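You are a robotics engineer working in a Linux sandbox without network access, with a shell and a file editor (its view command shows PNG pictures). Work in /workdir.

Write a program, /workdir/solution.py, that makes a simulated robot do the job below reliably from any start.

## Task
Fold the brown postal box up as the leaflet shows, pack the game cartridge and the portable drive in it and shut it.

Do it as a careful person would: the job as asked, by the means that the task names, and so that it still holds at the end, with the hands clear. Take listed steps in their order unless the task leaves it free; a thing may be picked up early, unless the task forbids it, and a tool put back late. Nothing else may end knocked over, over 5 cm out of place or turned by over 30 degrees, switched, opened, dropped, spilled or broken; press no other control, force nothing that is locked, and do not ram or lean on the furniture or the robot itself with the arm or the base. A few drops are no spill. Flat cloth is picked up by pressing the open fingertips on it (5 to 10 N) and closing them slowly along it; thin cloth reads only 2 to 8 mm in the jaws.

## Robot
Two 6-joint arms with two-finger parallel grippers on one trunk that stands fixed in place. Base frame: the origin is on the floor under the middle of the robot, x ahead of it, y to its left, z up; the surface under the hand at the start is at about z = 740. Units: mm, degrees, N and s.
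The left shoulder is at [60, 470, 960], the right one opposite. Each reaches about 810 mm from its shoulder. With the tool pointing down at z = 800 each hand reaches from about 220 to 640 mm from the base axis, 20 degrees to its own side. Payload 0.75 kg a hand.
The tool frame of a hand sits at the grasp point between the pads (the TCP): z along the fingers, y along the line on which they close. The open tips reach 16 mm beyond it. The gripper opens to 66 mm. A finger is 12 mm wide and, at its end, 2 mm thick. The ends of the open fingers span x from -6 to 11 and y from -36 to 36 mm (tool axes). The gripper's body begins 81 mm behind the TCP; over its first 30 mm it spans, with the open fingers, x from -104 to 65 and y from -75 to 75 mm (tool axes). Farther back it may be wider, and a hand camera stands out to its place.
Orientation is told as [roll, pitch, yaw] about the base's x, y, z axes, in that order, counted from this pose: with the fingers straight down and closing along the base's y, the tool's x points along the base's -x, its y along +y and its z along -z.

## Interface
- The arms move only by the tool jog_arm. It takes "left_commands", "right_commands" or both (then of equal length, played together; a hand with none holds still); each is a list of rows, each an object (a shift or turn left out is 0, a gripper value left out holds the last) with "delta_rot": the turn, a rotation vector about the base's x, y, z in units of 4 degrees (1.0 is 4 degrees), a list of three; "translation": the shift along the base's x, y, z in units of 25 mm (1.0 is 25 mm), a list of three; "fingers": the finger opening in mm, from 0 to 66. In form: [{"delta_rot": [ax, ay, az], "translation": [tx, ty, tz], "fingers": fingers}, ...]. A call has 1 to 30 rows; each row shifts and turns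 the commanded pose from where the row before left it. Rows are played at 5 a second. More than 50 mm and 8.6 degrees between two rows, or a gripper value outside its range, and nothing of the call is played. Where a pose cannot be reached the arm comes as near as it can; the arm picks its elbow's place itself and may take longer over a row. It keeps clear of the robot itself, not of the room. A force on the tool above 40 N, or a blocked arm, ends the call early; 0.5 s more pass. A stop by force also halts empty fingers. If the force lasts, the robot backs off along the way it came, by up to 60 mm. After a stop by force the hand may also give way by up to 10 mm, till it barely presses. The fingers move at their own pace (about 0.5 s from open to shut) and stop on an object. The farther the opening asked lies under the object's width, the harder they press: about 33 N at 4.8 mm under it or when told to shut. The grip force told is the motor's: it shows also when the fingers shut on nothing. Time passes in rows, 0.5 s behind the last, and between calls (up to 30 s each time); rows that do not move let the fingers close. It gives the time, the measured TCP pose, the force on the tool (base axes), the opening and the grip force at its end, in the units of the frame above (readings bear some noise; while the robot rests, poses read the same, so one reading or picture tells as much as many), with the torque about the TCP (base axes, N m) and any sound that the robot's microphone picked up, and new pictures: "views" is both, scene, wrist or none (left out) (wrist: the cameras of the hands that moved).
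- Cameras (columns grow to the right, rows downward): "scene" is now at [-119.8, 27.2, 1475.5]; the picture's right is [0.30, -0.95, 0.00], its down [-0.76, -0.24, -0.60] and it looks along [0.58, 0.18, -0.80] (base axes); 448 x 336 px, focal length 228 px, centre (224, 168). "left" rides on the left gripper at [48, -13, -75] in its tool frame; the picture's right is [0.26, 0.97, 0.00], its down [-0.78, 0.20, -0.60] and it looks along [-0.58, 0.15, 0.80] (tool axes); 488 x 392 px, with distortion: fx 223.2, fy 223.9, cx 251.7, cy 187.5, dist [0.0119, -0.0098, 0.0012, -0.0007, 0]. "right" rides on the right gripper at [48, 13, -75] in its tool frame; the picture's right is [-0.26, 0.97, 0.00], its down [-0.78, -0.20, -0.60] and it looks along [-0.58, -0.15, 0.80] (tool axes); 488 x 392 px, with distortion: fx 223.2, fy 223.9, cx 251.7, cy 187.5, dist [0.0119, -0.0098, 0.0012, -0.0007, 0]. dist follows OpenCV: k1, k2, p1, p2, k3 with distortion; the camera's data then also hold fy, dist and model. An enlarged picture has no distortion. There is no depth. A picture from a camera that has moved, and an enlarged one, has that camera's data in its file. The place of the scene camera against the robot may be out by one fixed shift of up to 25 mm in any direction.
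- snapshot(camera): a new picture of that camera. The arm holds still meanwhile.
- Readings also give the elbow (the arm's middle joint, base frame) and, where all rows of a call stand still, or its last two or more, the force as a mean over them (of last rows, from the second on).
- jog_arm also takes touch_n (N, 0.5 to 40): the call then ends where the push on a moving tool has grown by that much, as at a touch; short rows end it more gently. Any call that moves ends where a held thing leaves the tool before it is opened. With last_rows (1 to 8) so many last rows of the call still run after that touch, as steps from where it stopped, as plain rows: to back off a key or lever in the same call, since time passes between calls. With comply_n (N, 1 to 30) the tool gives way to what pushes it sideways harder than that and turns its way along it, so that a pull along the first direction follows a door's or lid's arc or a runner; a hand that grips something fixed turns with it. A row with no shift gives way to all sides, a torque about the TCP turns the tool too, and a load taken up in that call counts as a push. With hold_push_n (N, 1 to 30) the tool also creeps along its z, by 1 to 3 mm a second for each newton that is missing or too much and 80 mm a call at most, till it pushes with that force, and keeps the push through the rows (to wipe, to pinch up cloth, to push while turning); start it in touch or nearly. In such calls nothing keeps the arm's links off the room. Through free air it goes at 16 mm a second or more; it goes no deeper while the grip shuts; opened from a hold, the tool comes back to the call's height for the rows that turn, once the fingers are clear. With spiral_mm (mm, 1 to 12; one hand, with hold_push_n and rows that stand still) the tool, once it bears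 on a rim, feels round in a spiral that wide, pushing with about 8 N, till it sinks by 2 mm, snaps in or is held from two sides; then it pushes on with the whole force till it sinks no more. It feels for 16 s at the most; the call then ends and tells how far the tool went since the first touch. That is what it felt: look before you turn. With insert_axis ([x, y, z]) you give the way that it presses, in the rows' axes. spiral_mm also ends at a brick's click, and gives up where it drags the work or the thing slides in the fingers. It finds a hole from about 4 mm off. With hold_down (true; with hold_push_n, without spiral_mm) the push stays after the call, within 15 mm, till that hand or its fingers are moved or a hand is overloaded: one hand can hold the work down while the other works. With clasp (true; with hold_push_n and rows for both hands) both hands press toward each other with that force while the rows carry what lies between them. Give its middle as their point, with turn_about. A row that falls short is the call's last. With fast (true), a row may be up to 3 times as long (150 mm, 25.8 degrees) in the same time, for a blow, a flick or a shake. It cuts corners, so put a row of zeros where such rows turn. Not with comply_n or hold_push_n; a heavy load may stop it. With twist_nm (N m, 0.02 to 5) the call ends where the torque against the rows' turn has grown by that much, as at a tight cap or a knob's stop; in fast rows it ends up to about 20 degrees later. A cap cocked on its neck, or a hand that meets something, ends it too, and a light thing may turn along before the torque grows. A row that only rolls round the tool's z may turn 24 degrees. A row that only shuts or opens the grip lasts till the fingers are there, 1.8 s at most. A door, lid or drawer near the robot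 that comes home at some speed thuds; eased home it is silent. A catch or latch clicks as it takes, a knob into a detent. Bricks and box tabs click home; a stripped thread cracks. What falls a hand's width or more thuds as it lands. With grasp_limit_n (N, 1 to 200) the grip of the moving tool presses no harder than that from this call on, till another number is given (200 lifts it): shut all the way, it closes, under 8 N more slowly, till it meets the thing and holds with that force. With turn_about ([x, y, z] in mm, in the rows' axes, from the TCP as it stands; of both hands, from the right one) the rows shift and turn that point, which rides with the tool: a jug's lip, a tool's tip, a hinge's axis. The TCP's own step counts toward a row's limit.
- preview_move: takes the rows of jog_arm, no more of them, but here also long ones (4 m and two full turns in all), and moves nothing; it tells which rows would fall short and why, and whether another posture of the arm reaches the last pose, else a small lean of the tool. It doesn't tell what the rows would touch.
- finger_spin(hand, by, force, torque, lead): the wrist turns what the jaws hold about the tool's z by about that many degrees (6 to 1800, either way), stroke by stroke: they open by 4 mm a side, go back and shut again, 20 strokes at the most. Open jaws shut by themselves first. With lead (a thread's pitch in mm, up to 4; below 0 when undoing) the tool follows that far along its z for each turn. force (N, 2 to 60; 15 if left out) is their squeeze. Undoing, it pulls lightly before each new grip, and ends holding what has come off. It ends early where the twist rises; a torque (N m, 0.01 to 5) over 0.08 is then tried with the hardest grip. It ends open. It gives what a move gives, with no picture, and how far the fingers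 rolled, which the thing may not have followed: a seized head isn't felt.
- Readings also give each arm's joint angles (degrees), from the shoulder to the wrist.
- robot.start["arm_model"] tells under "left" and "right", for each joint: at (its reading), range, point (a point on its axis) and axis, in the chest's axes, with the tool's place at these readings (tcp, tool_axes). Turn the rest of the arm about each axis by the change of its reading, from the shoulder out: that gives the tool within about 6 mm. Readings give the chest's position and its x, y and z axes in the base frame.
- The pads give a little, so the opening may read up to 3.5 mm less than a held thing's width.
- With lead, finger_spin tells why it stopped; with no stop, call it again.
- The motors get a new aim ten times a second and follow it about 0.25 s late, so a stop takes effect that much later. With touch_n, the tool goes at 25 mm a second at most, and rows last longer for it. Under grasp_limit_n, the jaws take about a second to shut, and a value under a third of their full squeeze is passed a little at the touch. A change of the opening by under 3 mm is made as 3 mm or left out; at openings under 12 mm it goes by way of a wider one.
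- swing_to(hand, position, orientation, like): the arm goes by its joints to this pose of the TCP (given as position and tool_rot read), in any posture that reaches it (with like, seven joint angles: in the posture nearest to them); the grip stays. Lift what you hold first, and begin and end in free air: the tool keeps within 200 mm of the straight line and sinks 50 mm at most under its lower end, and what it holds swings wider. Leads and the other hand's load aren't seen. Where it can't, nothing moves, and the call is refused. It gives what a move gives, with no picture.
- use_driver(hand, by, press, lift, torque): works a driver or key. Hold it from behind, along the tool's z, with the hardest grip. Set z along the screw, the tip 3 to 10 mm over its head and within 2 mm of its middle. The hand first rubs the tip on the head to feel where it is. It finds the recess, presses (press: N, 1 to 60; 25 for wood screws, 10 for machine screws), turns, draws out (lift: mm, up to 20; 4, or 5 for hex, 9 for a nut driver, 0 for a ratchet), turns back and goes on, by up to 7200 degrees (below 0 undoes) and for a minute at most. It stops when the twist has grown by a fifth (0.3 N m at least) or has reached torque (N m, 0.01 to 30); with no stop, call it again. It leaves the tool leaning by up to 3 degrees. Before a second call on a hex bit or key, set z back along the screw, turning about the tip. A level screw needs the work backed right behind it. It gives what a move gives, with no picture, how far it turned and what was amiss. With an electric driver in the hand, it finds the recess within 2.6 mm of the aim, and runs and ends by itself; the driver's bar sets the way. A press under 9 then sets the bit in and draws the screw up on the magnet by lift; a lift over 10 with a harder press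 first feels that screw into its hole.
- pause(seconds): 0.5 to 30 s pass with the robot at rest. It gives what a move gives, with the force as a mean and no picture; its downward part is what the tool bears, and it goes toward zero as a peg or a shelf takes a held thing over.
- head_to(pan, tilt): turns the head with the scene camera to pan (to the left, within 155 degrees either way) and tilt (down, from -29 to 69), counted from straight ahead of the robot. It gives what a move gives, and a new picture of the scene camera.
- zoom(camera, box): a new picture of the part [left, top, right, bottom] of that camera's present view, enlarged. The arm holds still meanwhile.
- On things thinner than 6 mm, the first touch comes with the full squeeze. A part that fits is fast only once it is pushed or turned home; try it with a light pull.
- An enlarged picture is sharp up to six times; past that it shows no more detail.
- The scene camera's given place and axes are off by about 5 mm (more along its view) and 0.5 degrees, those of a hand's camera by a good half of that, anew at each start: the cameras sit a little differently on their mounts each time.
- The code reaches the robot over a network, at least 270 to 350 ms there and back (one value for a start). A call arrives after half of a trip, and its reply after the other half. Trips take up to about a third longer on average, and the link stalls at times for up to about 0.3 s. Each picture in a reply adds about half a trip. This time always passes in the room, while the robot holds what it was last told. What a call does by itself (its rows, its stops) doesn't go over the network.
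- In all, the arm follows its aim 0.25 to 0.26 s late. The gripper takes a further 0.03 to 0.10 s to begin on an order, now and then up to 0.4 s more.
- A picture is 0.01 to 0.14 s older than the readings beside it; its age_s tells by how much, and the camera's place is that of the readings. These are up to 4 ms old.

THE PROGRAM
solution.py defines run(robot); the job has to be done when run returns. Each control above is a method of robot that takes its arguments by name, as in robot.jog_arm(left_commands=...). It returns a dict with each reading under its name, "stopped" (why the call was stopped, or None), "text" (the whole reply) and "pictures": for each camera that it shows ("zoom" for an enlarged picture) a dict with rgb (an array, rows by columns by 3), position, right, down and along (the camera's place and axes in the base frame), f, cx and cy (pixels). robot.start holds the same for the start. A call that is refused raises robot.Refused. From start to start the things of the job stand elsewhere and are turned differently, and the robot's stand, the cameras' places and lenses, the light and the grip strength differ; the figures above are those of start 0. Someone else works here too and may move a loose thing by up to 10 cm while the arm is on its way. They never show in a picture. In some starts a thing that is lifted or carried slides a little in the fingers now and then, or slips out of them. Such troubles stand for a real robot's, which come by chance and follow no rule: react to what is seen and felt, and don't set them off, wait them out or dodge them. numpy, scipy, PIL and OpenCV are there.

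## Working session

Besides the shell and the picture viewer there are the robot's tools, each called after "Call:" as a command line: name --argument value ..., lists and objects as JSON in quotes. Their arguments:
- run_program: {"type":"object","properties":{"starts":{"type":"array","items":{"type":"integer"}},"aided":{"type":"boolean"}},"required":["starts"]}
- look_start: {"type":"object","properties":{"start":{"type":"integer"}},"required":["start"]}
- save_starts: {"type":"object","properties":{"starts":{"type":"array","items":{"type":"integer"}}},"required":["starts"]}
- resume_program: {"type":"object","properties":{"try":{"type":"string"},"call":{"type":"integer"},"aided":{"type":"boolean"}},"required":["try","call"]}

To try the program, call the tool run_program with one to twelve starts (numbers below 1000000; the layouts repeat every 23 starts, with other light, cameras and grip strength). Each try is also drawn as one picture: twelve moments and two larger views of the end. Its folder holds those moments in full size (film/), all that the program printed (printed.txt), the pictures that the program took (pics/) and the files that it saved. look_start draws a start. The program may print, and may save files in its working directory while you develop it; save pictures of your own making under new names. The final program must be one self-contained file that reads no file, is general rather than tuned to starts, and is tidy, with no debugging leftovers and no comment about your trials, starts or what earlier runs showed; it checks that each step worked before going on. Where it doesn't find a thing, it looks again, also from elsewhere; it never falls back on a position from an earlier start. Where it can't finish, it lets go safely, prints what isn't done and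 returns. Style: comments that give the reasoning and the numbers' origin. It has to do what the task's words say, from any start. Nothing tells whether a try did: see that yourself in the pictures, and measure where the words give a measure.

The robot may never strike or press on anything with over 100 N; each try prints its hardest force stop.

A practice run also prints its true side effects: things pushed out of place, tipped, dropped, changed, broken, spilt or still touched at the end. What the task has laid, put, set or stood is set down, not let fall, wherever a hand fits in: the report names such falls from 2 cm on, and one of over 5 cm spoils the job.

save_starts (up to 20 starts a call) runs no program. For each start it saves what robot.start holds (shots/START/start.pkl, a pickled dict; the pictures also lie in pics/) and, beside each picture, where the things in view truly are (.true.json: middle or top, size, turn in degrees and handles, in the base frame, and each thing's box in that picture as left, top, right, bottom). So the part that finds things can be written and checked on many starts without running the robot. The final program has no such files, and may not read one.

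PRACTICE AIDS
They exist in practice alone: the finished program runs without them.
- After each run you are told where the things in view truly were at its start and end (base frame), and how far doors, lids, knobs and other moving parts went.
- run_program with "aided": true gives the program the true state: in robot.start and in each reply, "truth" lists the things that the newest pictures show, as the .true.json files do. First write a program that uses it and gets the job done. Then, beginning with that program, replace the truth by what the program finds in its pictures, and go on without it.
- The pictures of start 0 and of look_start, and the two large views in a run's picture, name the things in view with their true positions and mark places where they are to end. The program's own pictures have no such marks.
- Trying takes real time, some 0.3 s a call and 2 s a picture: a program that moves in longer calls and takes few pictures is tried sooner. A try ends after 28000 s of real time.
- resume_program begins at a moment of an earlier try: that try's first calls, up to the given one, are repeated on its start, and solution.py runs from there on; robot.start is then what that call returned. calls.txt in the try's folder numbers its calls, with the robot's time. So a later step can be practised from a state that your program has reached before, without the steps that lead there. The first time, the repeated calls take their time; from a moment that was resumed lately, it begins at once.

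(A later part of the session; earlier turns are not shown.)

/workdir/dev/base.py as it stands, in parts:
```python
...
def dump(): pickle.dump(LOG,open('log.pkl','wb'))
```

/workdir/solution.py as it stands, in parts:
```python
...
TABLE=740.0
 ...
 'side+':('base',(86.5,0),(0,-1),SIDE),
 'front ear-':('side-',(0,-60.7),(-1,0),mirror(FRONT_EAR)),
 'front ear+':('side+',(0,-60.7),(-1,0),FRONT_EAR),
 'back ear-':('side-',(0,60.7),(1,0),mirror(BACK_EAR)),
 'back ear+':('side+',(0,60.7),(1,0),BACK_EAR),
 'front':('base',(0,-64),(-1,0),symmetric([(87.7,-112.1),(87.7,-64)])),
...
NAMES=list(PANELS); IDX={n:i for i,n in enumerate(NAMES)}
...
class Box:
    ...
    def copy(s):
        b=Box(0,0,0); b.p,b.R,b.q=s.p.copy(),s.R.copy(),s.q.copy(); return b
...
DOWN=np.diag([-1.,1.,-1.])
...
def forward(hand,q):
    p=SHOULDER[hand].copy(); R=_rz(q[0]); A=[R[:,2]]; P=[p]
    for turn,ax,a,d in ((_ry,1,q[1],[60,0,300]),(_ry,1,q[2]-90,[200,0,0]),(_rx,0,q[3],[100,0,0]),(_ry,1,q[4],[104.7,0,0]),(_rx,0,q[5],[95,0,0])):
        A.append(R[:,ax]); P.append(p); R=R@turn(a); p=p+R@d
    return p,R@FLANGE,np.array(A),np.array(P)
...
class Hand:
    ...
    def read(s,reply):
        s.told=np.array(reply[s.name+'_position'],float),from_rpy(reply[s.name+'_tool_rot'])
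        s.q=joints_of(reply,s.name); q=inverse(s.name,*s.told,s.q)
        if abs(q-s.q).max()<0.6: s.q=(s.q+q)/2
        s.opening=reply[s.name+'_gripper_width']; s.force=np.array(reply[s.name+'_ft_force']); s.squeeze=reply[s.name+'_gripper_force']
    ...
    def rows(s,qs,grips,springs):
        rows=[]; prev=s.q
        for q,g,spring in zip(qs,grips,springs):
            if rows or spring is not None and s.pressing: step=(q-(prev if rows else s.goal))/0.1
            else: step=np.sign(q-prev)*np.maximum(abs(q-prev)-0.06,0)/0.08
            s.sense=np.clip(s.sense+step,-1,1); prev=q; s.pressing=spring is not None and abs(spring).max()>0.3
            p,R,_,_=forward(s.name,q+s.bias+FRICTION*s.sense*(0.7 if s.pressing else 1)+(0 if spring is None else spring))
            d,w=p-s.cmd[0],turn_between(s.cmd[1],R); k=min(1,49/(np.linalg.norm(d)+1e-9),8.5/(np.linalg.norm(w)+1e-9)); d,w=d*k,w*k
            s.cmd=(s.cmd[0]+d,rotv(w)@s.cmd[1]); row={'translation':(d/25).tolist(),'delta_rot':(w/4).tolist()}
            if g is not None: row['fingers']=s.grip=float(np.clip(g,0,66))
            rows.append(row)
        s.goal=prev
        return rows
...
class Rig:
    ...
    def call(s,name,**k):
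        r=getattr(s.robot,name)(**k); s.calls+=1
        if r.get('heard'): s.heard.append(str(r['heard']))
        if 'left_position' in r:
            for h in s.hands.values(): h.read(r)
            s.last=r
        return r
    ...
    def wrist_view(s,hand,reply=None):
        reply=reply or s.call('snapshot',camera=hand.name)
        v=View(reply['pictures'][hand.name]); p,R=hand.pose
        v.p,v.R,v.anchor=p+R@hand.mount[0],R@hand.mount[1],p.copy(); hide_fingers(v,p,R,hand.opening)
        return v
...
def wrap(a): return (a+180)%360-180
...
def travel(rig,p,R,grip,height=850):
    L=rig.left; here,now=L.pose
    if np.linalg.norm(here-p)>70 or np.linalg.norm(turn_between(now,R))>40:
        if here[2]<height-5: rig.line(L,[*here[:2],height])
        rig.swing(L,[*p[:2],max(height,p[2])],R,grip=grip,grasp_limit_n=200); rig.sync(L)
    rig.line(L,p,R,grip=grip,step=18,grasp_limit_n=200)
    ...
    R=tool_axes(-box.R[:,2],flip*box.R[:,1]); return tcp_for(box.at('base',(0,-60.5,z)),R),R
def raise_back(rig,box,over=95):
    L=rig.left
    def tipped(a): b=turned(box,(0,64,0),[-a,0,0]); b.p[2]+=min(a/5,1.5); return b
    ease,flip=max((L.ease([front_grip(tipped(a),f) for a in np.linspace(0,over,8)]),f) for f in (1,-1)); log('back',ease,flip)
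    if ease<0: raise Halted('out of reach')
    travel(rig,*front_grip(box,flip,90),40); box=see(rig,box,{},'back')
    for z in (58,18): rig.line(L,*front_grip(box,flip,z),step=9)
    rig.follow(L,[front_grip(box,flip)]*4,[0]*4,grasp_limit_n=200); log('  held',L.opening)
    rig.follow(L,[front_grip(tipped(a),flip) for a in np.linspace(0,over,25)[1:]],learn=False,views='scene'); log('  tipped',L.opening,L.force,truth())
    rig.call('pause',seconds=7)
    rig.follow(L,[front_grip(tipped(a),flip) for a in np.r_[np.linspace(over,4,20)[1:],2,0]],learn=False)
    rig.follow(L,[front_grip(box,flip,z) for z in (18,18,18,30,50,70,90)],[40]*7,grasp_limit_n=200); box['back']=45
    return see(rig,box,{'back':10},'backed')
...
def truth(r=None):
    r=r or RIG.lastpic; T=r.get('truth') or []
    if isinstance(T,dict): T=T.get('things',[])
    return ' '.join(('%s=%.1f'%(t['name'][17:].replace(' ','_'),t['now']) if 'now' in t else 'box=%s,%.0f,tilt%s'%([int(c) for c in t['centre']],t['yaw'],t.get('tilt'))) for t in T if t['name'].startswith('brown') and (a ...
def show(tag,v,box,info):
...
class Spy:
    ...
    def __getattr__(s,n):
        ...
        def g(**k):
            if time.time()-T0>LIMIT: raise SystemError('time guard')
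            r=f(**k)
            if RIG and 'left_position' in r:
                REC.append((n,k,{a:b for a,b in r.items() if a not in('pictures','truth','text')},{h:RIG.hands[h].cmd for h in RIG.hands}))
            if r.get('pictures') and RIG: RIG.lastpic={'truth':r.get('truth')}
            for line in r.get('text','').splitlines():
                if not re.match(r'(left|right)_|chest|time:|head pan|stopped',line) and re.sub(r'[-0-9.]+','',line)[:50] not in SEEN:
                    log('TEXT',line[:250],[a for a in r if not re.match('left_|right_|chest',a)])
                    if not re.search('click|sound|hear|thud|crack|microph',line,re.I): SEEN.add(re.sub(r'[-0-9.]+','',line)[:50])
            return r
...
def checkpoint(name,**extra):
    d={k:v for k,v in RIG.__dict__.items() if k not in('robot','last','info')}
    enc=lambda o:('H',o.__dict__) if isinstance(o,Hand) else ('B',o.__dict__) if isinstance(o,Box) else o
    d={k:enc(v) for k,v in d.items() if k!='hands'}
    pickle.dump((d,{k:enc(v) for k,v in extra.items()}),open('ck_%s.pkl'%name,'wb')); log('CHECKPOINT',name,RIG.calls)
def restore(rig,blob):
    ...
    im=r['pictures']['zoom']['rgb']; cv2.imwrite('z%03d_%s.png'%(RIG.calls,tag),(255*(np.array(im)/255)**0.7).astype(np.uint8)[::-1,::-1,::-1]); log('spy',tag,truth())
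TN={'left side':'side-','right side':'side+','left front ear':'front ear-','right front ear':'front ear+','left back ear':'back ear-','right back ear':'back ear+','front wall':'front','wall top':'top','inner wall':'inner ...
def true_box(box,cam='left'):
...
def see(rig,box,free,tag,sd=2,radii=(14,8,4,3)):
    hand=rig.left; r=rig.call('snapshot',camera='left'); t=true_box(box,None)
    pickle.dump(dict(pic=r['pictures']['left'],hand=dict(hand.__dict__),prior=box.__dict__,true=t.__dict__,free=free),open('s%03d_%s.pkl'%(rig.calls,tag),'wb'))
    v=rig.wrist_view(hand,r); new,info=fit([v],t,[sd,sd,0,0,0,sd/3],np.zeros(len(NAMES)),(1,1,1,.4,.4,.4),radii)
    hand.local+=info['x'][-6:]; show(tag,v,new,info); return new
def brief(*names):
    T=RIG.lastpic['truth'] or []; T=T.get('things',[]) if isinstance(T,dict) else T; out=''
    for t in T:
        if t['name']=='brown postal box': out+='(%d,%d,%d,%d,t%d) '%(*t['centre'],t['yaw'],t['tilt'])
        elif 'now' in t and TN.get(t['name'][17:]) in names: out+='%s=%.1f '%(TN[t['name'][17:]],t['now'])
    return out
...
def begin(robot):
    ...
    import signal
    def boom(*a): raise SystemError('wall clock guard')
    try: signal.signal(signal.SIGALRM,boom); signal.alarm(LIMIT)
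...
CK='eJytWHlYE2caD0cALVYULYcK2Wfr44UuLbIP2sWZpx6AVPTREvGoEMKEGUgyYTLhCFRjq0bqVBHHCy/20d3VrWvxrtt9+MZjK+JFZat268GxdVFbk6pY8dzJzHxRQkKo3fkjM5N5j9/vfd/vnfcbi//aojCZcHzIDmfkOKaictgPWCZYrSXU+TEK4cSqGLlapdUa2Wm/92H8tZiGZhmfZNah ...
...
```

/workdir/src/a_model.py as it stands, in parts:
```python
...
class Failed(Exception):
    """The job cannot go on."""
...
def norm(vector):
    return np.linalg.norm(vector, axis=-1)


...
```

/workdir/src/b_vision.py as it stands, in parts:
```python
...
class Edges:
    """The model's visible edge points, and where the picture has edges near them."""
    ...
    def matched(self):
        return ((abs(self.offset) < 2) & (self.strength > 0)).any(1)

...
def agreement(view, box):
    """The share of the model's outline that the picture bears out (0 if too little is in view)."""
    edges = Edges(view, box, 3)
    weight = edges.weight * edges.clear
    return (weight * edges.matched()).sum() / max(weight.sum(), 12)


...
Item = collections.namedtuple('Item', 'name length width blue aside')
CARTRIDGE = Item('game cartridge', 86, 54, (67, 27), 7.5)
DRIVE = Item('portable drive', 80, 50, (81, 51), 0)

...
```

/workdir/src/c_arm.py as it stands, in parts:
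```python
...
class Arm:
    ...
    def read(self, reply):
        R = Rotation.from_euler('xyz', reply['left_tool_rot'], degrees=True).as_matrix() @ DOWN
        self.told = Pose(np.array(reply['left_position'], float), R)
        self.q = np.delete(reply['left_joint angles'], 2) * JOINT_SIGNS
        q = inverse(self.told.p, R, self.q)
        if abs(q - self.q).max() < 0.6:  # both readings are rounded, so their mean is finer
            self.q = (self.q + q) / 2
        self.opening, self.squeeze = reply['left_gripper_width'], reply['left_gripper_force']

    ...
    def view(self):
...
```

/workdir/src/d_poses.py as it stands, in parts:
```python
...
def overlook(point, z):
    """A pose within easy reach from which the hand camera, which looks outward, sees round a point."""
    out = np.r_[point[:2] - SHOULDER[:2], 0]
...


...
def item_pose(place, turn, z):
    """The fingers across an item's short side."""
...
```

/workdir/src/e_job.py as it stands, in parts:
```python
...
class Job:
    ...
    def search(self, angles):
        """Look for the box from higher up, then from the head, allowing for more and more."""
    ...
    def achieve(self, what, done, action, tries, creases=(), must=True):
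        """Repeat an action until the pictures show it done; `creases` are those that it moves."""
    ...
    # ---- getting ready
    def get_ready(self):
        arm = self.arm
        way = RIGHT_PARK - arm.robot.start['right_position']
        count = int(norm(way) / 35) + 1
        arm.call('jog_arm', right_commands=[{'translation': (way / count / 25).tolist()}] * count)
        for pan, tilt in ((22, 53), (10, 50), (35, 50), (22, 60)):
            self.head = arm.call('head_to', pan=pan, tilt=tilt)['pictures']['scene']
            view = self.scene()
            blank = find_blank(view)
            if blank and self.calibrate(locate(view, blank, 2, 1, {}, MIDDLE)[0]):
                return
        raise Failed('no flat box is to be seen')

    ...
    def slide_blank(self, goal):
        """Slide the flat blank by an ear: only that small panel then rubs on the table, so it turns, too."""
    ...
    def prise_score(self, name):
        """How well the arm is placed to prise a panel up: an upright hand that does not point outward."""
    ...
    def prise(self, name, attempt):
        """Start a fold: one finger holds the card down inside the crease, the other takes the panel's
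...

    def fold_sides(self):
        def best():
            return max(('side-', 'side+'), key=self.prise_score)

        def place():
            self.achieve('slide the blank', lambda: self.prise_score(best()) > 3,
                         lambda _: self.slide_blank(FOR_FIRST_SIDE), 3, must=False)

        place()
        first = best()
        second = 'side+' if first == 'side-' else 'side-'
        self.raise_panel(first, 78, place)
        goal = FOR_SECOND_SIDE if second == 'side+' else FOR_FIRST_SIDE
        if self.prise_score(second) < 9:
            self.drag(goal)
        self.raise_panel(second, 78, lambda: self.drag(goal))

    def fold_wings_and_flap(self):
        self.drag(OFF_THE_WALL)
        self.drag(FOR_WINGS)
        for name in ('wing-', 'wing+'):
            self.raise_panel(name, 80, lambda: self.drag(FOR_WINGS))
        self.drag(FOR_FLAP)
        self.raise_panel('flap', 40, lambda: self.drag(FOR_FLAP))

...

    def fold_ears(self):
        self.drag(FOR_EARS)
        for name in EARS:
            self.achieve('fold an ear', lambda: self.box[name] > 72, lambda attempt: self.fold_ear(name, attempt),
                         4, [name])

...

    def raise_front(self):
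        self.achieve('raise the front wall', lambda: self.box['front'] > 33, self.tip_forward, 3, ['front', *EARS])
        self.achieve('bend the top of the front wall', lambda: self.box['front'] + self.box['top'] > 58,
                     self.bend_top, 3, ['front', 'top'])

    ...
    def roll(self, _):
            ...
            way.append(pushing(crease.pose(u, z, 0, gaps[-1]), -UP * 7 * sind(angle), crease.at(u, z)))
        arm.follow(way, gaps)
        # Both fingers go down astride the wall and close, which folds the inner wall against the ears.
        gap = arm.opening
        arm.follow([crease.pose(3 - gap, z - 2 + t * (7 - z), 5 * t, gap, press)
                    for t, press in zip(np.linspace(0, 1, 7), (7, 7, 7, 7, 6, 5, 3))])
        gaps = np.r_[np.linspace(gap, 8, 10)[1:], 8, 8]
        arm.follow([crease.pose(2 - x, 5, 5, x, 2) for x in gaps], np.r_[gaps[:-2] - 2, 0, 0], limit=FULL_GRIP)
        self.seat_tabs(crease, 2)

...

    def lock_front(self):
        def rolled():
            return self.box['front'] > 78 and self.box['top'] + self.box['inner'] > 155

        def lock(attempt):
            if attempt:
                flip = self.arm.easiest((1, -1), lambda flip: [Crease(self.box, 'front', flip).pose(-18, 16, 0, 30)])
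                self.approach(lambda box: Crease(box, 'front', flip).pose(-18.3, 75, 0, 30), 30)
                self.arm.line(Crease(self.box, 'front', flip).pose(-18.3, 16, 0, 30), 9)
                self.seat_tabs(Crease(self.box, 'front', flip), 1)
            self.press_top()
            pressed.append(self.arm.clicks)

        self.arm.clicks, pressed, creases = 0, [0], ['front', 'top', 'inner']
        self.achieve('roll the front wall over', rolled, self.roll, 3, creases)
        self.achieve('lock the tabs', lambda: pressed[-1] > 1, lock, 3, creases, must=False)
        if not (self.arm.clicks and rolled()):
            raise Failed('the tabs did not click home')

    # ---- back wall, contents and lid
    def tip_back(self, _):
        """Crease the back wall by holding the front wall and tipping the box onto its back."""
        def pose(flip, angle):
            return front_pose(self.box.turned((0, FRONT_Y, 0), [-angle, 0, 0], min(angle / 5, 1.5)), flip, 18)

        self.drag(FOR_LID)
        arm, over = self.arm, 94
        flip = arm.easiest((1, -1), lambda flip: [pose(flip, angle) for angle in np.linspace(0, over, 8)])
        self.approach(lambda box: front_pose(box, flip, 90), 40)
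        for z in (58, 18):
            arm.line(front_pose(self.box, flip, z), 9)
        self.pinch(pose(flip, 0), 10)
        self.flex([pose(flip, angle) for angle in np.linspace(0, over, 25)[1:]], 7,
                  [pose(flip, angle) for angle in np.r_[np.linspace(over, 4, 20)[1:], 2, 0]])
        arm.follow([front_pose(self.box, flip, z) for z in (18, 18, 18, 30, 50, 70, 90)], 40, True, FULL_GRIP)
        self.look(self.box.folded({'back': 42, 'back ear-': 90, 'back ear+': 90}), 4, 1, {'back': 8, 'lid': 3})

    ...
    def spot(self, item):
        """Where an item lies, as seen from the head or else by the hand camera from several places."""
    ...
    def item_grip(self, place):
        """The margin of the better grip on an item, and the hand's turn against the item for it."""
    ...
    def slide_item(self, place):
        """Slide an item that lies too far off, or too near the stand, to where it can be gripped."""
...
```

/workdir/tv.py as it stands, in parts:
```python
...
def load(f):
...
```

```bash
cd /workdir; cat > mk.py <<'E'
"""python3 mk.py            -> tidy solution.py
   python3 mk.py dev [extra.py] [checkpoint.pkl] -> with logging"""
import sys,glob,base64,zlib,pickle
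src=''.join(open(f).read().rstrip('\n')+'\n\n\n' for f in sorted(glob.glob('src/*.py'))).rstrip('\n')+'\n'
if len(sys.argv)>1:
    ck=None
    if len(sys.argv)>3:
        raw=open(sys.argv[3],'rb').read(); ck=base64.b64encode(zlib.compress(raw)).decode(); print('resume at call',pickle.loads(raw)['calls'])
    src+=f'\nCK={ck!r}\n'+open('dev/wrap.py').read()+(open(sys.argv[2]).read() if len(sys.argv)>2 else '')
open('solution.py','w').write(src); print(src.count('\n'),'lines')
E
cat > dev/wrap.py <<'E'
import pickle,base64,zlib,time,traceback,signal
np.set_printoptions(suppress=True,precision=1,linewidth=200)
LIMIT=2400; T0=time.time(); _LOG=open('log.txt','w'); ST={'calls':0,'truth':[],'t':0,'F':0,'job':None}; VIEWS={}
def log(*a): print('[%d %ds]'%(ST['calls'],ST['t']),*['%.2f'%x if isinstance(x,(float,np.floating)) else x for x in a],file=_LOG,flush=True)
_print=print
def print(*a,**k):
    _print(*a,**k)
    if 'file' not in k: log('PRINT',*a)
TN={'left side':'side-','right side':'side+','left front ear':'front ear-','right front ear':'front ear+','left back ear':'back ear-','right back ear':'back ear+','front wall':'front','wall top':'top','inner wall':'inner','back wall':'back','lid':'lid','left lid wing':'wing-','right lid wing':'wing+','lid flap':'flap'}
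SH=lambda n:n.replace('front ear','fe').replace('back ear','be')
def tstate():
    q={TN[t['name'][17:]]:t['now'] for t in ST['truth'] if 'now' in t and t['name'][17:] in TN}
    b=next((t for t in ST['truth'] if t['name']=='brown postal box'),None); return b,q
def truth(names=None):
    b,q=tstate()
    return ('(%d,%d,%d,%d,t%d) '%(*b['centre'],b['yaw'],b['tilt']) if b else '')+' '.join('%s=%.0f'%(SH(n),q[n]) for n in NAMES if n in q and (abs(q[n])>2 if names is None else n in names))
def titem(name): return next(((*t['centre'],t['yaw'],t['tilt']) for t in ST['truth'] if t['name']==name),None)
SEEN=set()
class Spy:
    def __init__(s,robot): s._r=robot; s.start=robot.start; s.Refused=robot.Refused
    def __getattr__(s,n):
        f=getattr(s._r,n)
        def g(**k):
            if time.time()-T0>LIMIT: raise SystemError('time guard')
            fn=[fr.name for fr in traceback.extract_stack()]; watch=n=='jog_arm' and 'follow' in fn and 'line' not in fn and any(w in fn for w in VIEWS)
            if watch: k['views']='scene'
            try: r=f(**k)
            except s.Refused as e: log('REFUSED',n,str(e)[:200]); raise
            ST['calls']+=1; ST['t']=r.get('time',ST['t'])
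            if r.get('pictures') and r.get('truth'): T=r['truth']; ST['truth']=T.get('things',[]) if isinstance(T,dict) else T
            if watch: w=next(w for w in VIEWS if w in fn); log('     ',w,'F',r['left_ft_force'],'g',r['left_gripper_width'],r['left_gripper_force'],truth(VIEWS[w]))
            for line in r.get('text','').splitlines():
                if re.search('heard|leant|stopped in|out of reach|hardest press|thud|crack',line): log('TEXT',line[:170],'/'.join(fn[-7:-3]))
            return r
        return g
def draw(v,box):
    im=(255*(v.rgb/255)**0.75).astype(np.uint8).copy(); e=Edges(v,box,3)
    for uv,g,c in zip(e.uv,e.matched(),e.clear): cv2.circle(im,tuple(np.round((uv-.5)*8).astype(int)),8,((0,255,0) if c else (0,255,255)) if g else ((255,0,0) if c else (255,0,255)),-1,cv2.LINE_AA,3)
    return im[...,::-1]
_locate=locate
def locate(view,box,shift,turn,angles,about=None,count=120):
    before=copy.copy(view); t=time.time(); out=_locate(view,box,shift,turn,angles,about,count); new=out[0]; b,q=tstate()
    tag=[fr.name for fr in traceback.extract_stack() if fr.name not in('glance','look','locate','timed','<lambda>','achieve','act')][-2:]
    err=' err(%.0f,%.0f,%.1f)'%(*(new.p[:2]-b['centre'][:2]),wrap(new.yaw-b['yaw'])) if b else ''
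    log('  see','/'.join(tag),'a=%.2f'%agreement(view,new),'(%.0f,%.0f,%.0f)'%(*new.p[:2],new.yaw)+err,' '.join('%s=%.0f'%(SH(n),new[n]) for n in NAMES if n in angles),'| off:',' '.join('%s%+.0f'%(SH(n),new[n]-q[n]) for n in q if abs(new[n]-q[n])>3.5),'| T',truth(angles),'%.1fs'%(time.time()-t))
    cv2.imwrite('v%03d_%s.jpg'%(ST['calls'],tag[-1]),draw(view,new))
    st=dict(before.__dict__); st['rgb']=st['rgb'].astype(np.uint8); [st.pop(k) for k in('grey','brown','tint')]
    pickle.dump(dict(view=st,box=box.__dict__,args=(shift,turn,angles,about,count),new=new.__dict__,true=(b,q)),open('s%03d_%s.pkl'%(ST['calls'],tag[-1]),'wb'))
    return out
_find_item=find_item
def find_item(view,item,near,reach,step,top=TABLE+ITEM_HEIGHT):
    out=_find_item(view,item,near,reach,step,top); log('  item',item.name,reach,out,'T',titem(item.name))
    st=dict(view.__dict__); st['rgb']=st['rgb'].astype(np.uint8); [st.pop(k) for k in('grey','brown','tint')]
    pickle.dump(dict(view=st,args=(tuple(item),near,reach,step,top),out=out,true=titem(item.name)),open('i%03d_%s.pkl'%(ST['calls'],item.name[0]),'wb')); return out
_feel=Job.feel_height
def feel(s,point,expected): log('     feel %.1f'%(point[2]-expected)); _feel(s,point,expected)
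Job.feel_height=feel
_pinch=Job.pinch
def pinch(s,*a):
    try: _pinch(s,*a)
    finally: log('     pinch',s.arm.opening,s.arm.squeeze)
Job.pinch=pinch
_cal=Job.calibrate
def cal(s,box):
    ok=_cal(s,box); log('cal',ok,s.arm.offset,s.arm.shift,s.box and (s.box.p,s.box.yaw),truth()); return ok
Job.calibrate=cal
def enc(o): return ('#',type(o).__name__,{k:enc(v) for k,v in o.__dict__.items() if k!='robot'}) if isinstance(o,(Job,Arm,Box)) else ('#','Pose',tuple(o)) if isinstance(o,Pose) else o
def dec(o):
    if not(isinstance(o,tuple) and len(o)==3 and isinstance(o[0],str) and o[0]=='#'): return o
    if o[1]=='Pose': return Pose(*o[2])
    x=object.__new__(globals()[o[1]]); x.__dict__.update({k:dec(v) for k,v in o[2].items()}); return x
STEPS=['get_ready','fold_sides','fold_ears','raise_front','lock_front','fold_wings_and_flap','raise_back','pack','shut']
def stepped(name):
    f=getattr(Job,name)
    def timed(s):
        if CK:
            d=pickle.loads(zlib.decompress(base64.b64decode(CK)))
            if STEPS.index(name)<STEPS.index(d['step']): return
            if name==d['step']: r=s.arm.robot; s.__dict__.update(dec(d['job']).__dict__); s.arm.robot=r; ST['calls']=d['calls']
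        ST['job']=s; log('STEP',name); pickle.dump(dict(job=enc(s),step=name,calls=ST['calls']),open('ck_%s.pkl'%name,'wb')); f(s)
    setattr(Job,name,timed)
_run=run
def setup(robot): pass
def run(robot):
    def boom(*a): raise SystemError('wall clock guard')
    try: signal.signal(signal.SIGALRM,boom); signal.alarm(LIMIT)
    except Exception as e: pass
    T=robot.start.get('truth') or []; ST['truth']=T.get('things',[]) if isinstance(T,dict) else T; setup(robot)
    for n in STEPS: stepped(n)
    robot=Spy(robot)
    try: _run(robot)
    except Exception: log('CRASH',traceback.format_exc()); raise
    robot.snapshot(camera='scene'); log('END',truth(),titem('game cartridge'),titem('portable drive'),'wall %.0f'%(time.time()-T0))
E
cat > mock.py <<'E'
import sys,glob,pickle,json,traceback,time
exec(''.join(open(f).read()+'\n' for f in sorted(glob.glob('src/*.py'))))
class R:
    class Refused(Exception): pass
    def __init__(s,start): s.start=start; s.t=0; s.n=0; s.g=66
    def reply(s):
        a=JOB.arm; q=a.goal; p=forward(q)[0]
        if (q<JOINT_MIN).any() or (q>JOINT_MAX).any(): print('  limit',q.round(),[f.name for f in traceback.extract_stack()][-9:-3])
        s.n+=1; fn=[f.name for f in traceback.extract_stack()]; g=s.g
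        if g<2.2: g=9 if 'tip_back' in fn else 45 if 'prise' in fn else 52 if 'carry' in fn else 2.2
        return {'stopped':None,'left_position':p.p,'left_tool_rot':Rotation.from_matrix(p.R@DOWN).as_euler('xyz',degrees=True),'left_joint angles':np.insert(q*JOINT_SIGNS,2,0),'left_gripper_width':g,'left_gripper_force':10,'heard':'click, click' if 'seat_tabs' in fn else None,'pictures':{'scene':None,'left':None}}
    def jog_arm(s,left_commands=(),right_commands=(),**k):
        json.dumps([left_commands,right_commands,k]); assert 0<len(left_commands)+len(right_commands)<=30
        for r in left_commands:
            s.g=r.get('fingers',s.g); assert norm(r['translation'])<2 and norm(r['delta_rot'])<2.15
        s.t+=.2*len(left_commands)+.9; return s.reply()
    def pause(s,seconds): s.t+=seconds+.4; return s.reply()
    def swing_to(s,**k): json.dumps(k); s.t+=1.1; return s.reply()
    def head_to(s,**k): return s.reply()
class V:
    def hide(s,*a): pass
def _view(s): s.robot.t+=.5; s.robot.n+=1; return V()
Arm.view=_view; Job.scene=lambda s:(s.arm.travel(PARK,None),V())[1]
locate=lambda v,b,*a:(b,np.zeros(6),1); agreement=lambda v,b:1; find_blank=lambda v:BOX
def _cal(s,b): s.box=b; return True
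Job.calibrate=_cal
def find_item(v,item,near,reach,step,top=0): return ITEMS[item.name] if reach>300 else np.array(near,float) if reach>100 else None
_J=Job.__init__
def init(s,r):
    global JOB; JOB=s; _J(s,r)
Job.__init__=init
_p=print
def print(*a):
    if a[0]!='Done:': _p(*a)
for st in map(int,sys.argv[1:]):
    T={t['name']:t for f in glob.glob(f'shots/{st}/pics/*.true.json') for t in json.load(open(f))['things']}; b=T['brown postal box']; BOX=Box(*b['centre'][:2],b['yaw'])
    ITEMS={n:np.array([*T[n]['centre'][:2],T[n]['yaw']]) if n in T else np.array([400,50,0.]) for n in('game cartridge','portable drive')}
    r=R(pickle.load(open(f'shots/{st}/start.pkl','rb'))); t=time.time(); run(r); _p(st,'calls',r.n,'sim %.0f'%r.t,'cpu %.0f'%(time.time()-t))
E
OMP_NUM_THREADS=1 python3 mock.py 6 0
```

```text
6 calls 367 sim 766 cpu 3
0 calls 379 sim 789 cpu 4
```

```bash
cd /workdir; OMP_NUM_THREADS=1 python3 mock.py $(seq 1 22) 2>&1 | cut -c1-200 | tail -50
cat > dev/t1.py <<'E'
def setup(robot):
    global SLIDE_POINTS,SLIDE_OPENING
    b=tstate()[0]; v=int(sum(robot.start['left_position']))%3 if 0 else {408:0,311:1,363:2,366:0,392:1,329:2}.get(int(b['centre'][0]),0); log('variant',v)
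    if v==1: SLIDE_POINTS,SLIDE_OPENING=[(-110,0),(110,0)],66
    if v==2: SLIDE_POINTS,SLIDE_OPENING=[(0,0)],66
    def sides(s):
        for item in (CARTRIDGE,DRIVE):
            place=s.spot(item); ease,turn=s.item_grip(place); log('ease',ease)
            s.arm.travel(item_pose(place,turn,CARRY_HEIGHT) if ease>0 else overlook(place,880),66)
            place=find_item(s.arm.view(),item,place,130,1)
            if place is not None and s.item_grip(place)[0]<3:
                place=s.slide_item(place); ease,turn=s.item_grip(place); s.arm.travel(item_pose(place,turn,CARRY_HEIGHT),66); find_item(s.arm.view(),item,place,130,1)
        best=lambda:max(('side-','side+'),key=s.prise_score)
        s.achieve('slide the blank',lambda:s.prise_score(best())>3,lambda _:s.slide_blank(FOR_FIRST_SIDE),2,must=False)
        s.prise(best(),0)
        s.search({})
        raise Failed('test over')
    Job.fold_sides=sides
E
python3 mk.py dev dev/t1.py
```

```text
1 calls 390 sim 816 cpu 4
2 calls 381 sim 795 cpu 4
3 calls 388 sim 811 cpu 4
4 calls 380 sim 790 cpu 4
5 calls 388 sim 803 cpu 4
6 calls 367 sim 766 cpu 3
7 calls 369 sim 774 cpu 4
8 calls 381 sim 796 cpu 4
9 calls 379 sim 787 cpu 4
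10 calls 382 sim 787 cpu 3
11 calls 389 sim 802 cpu 4
12 calls 372 sim 776 cpu 3
13 calls 386 sim 799 cpu 3
14 calls 392 sim 823 cpu 4
15 calls 380 sim 793 cpu 4
16 calls 382 sim 796 cpu 4
17 calls 373 sim 774 cpu 4
18 calls 381 sim 788 cpu 5
19 calls 370 sim 773 cpu 5
20 calls 392 sim 823 cpu 5
21 calls 378 sim 784 cpu 5
22 calls 390 sim 821 cpu 5
1912 lines
```

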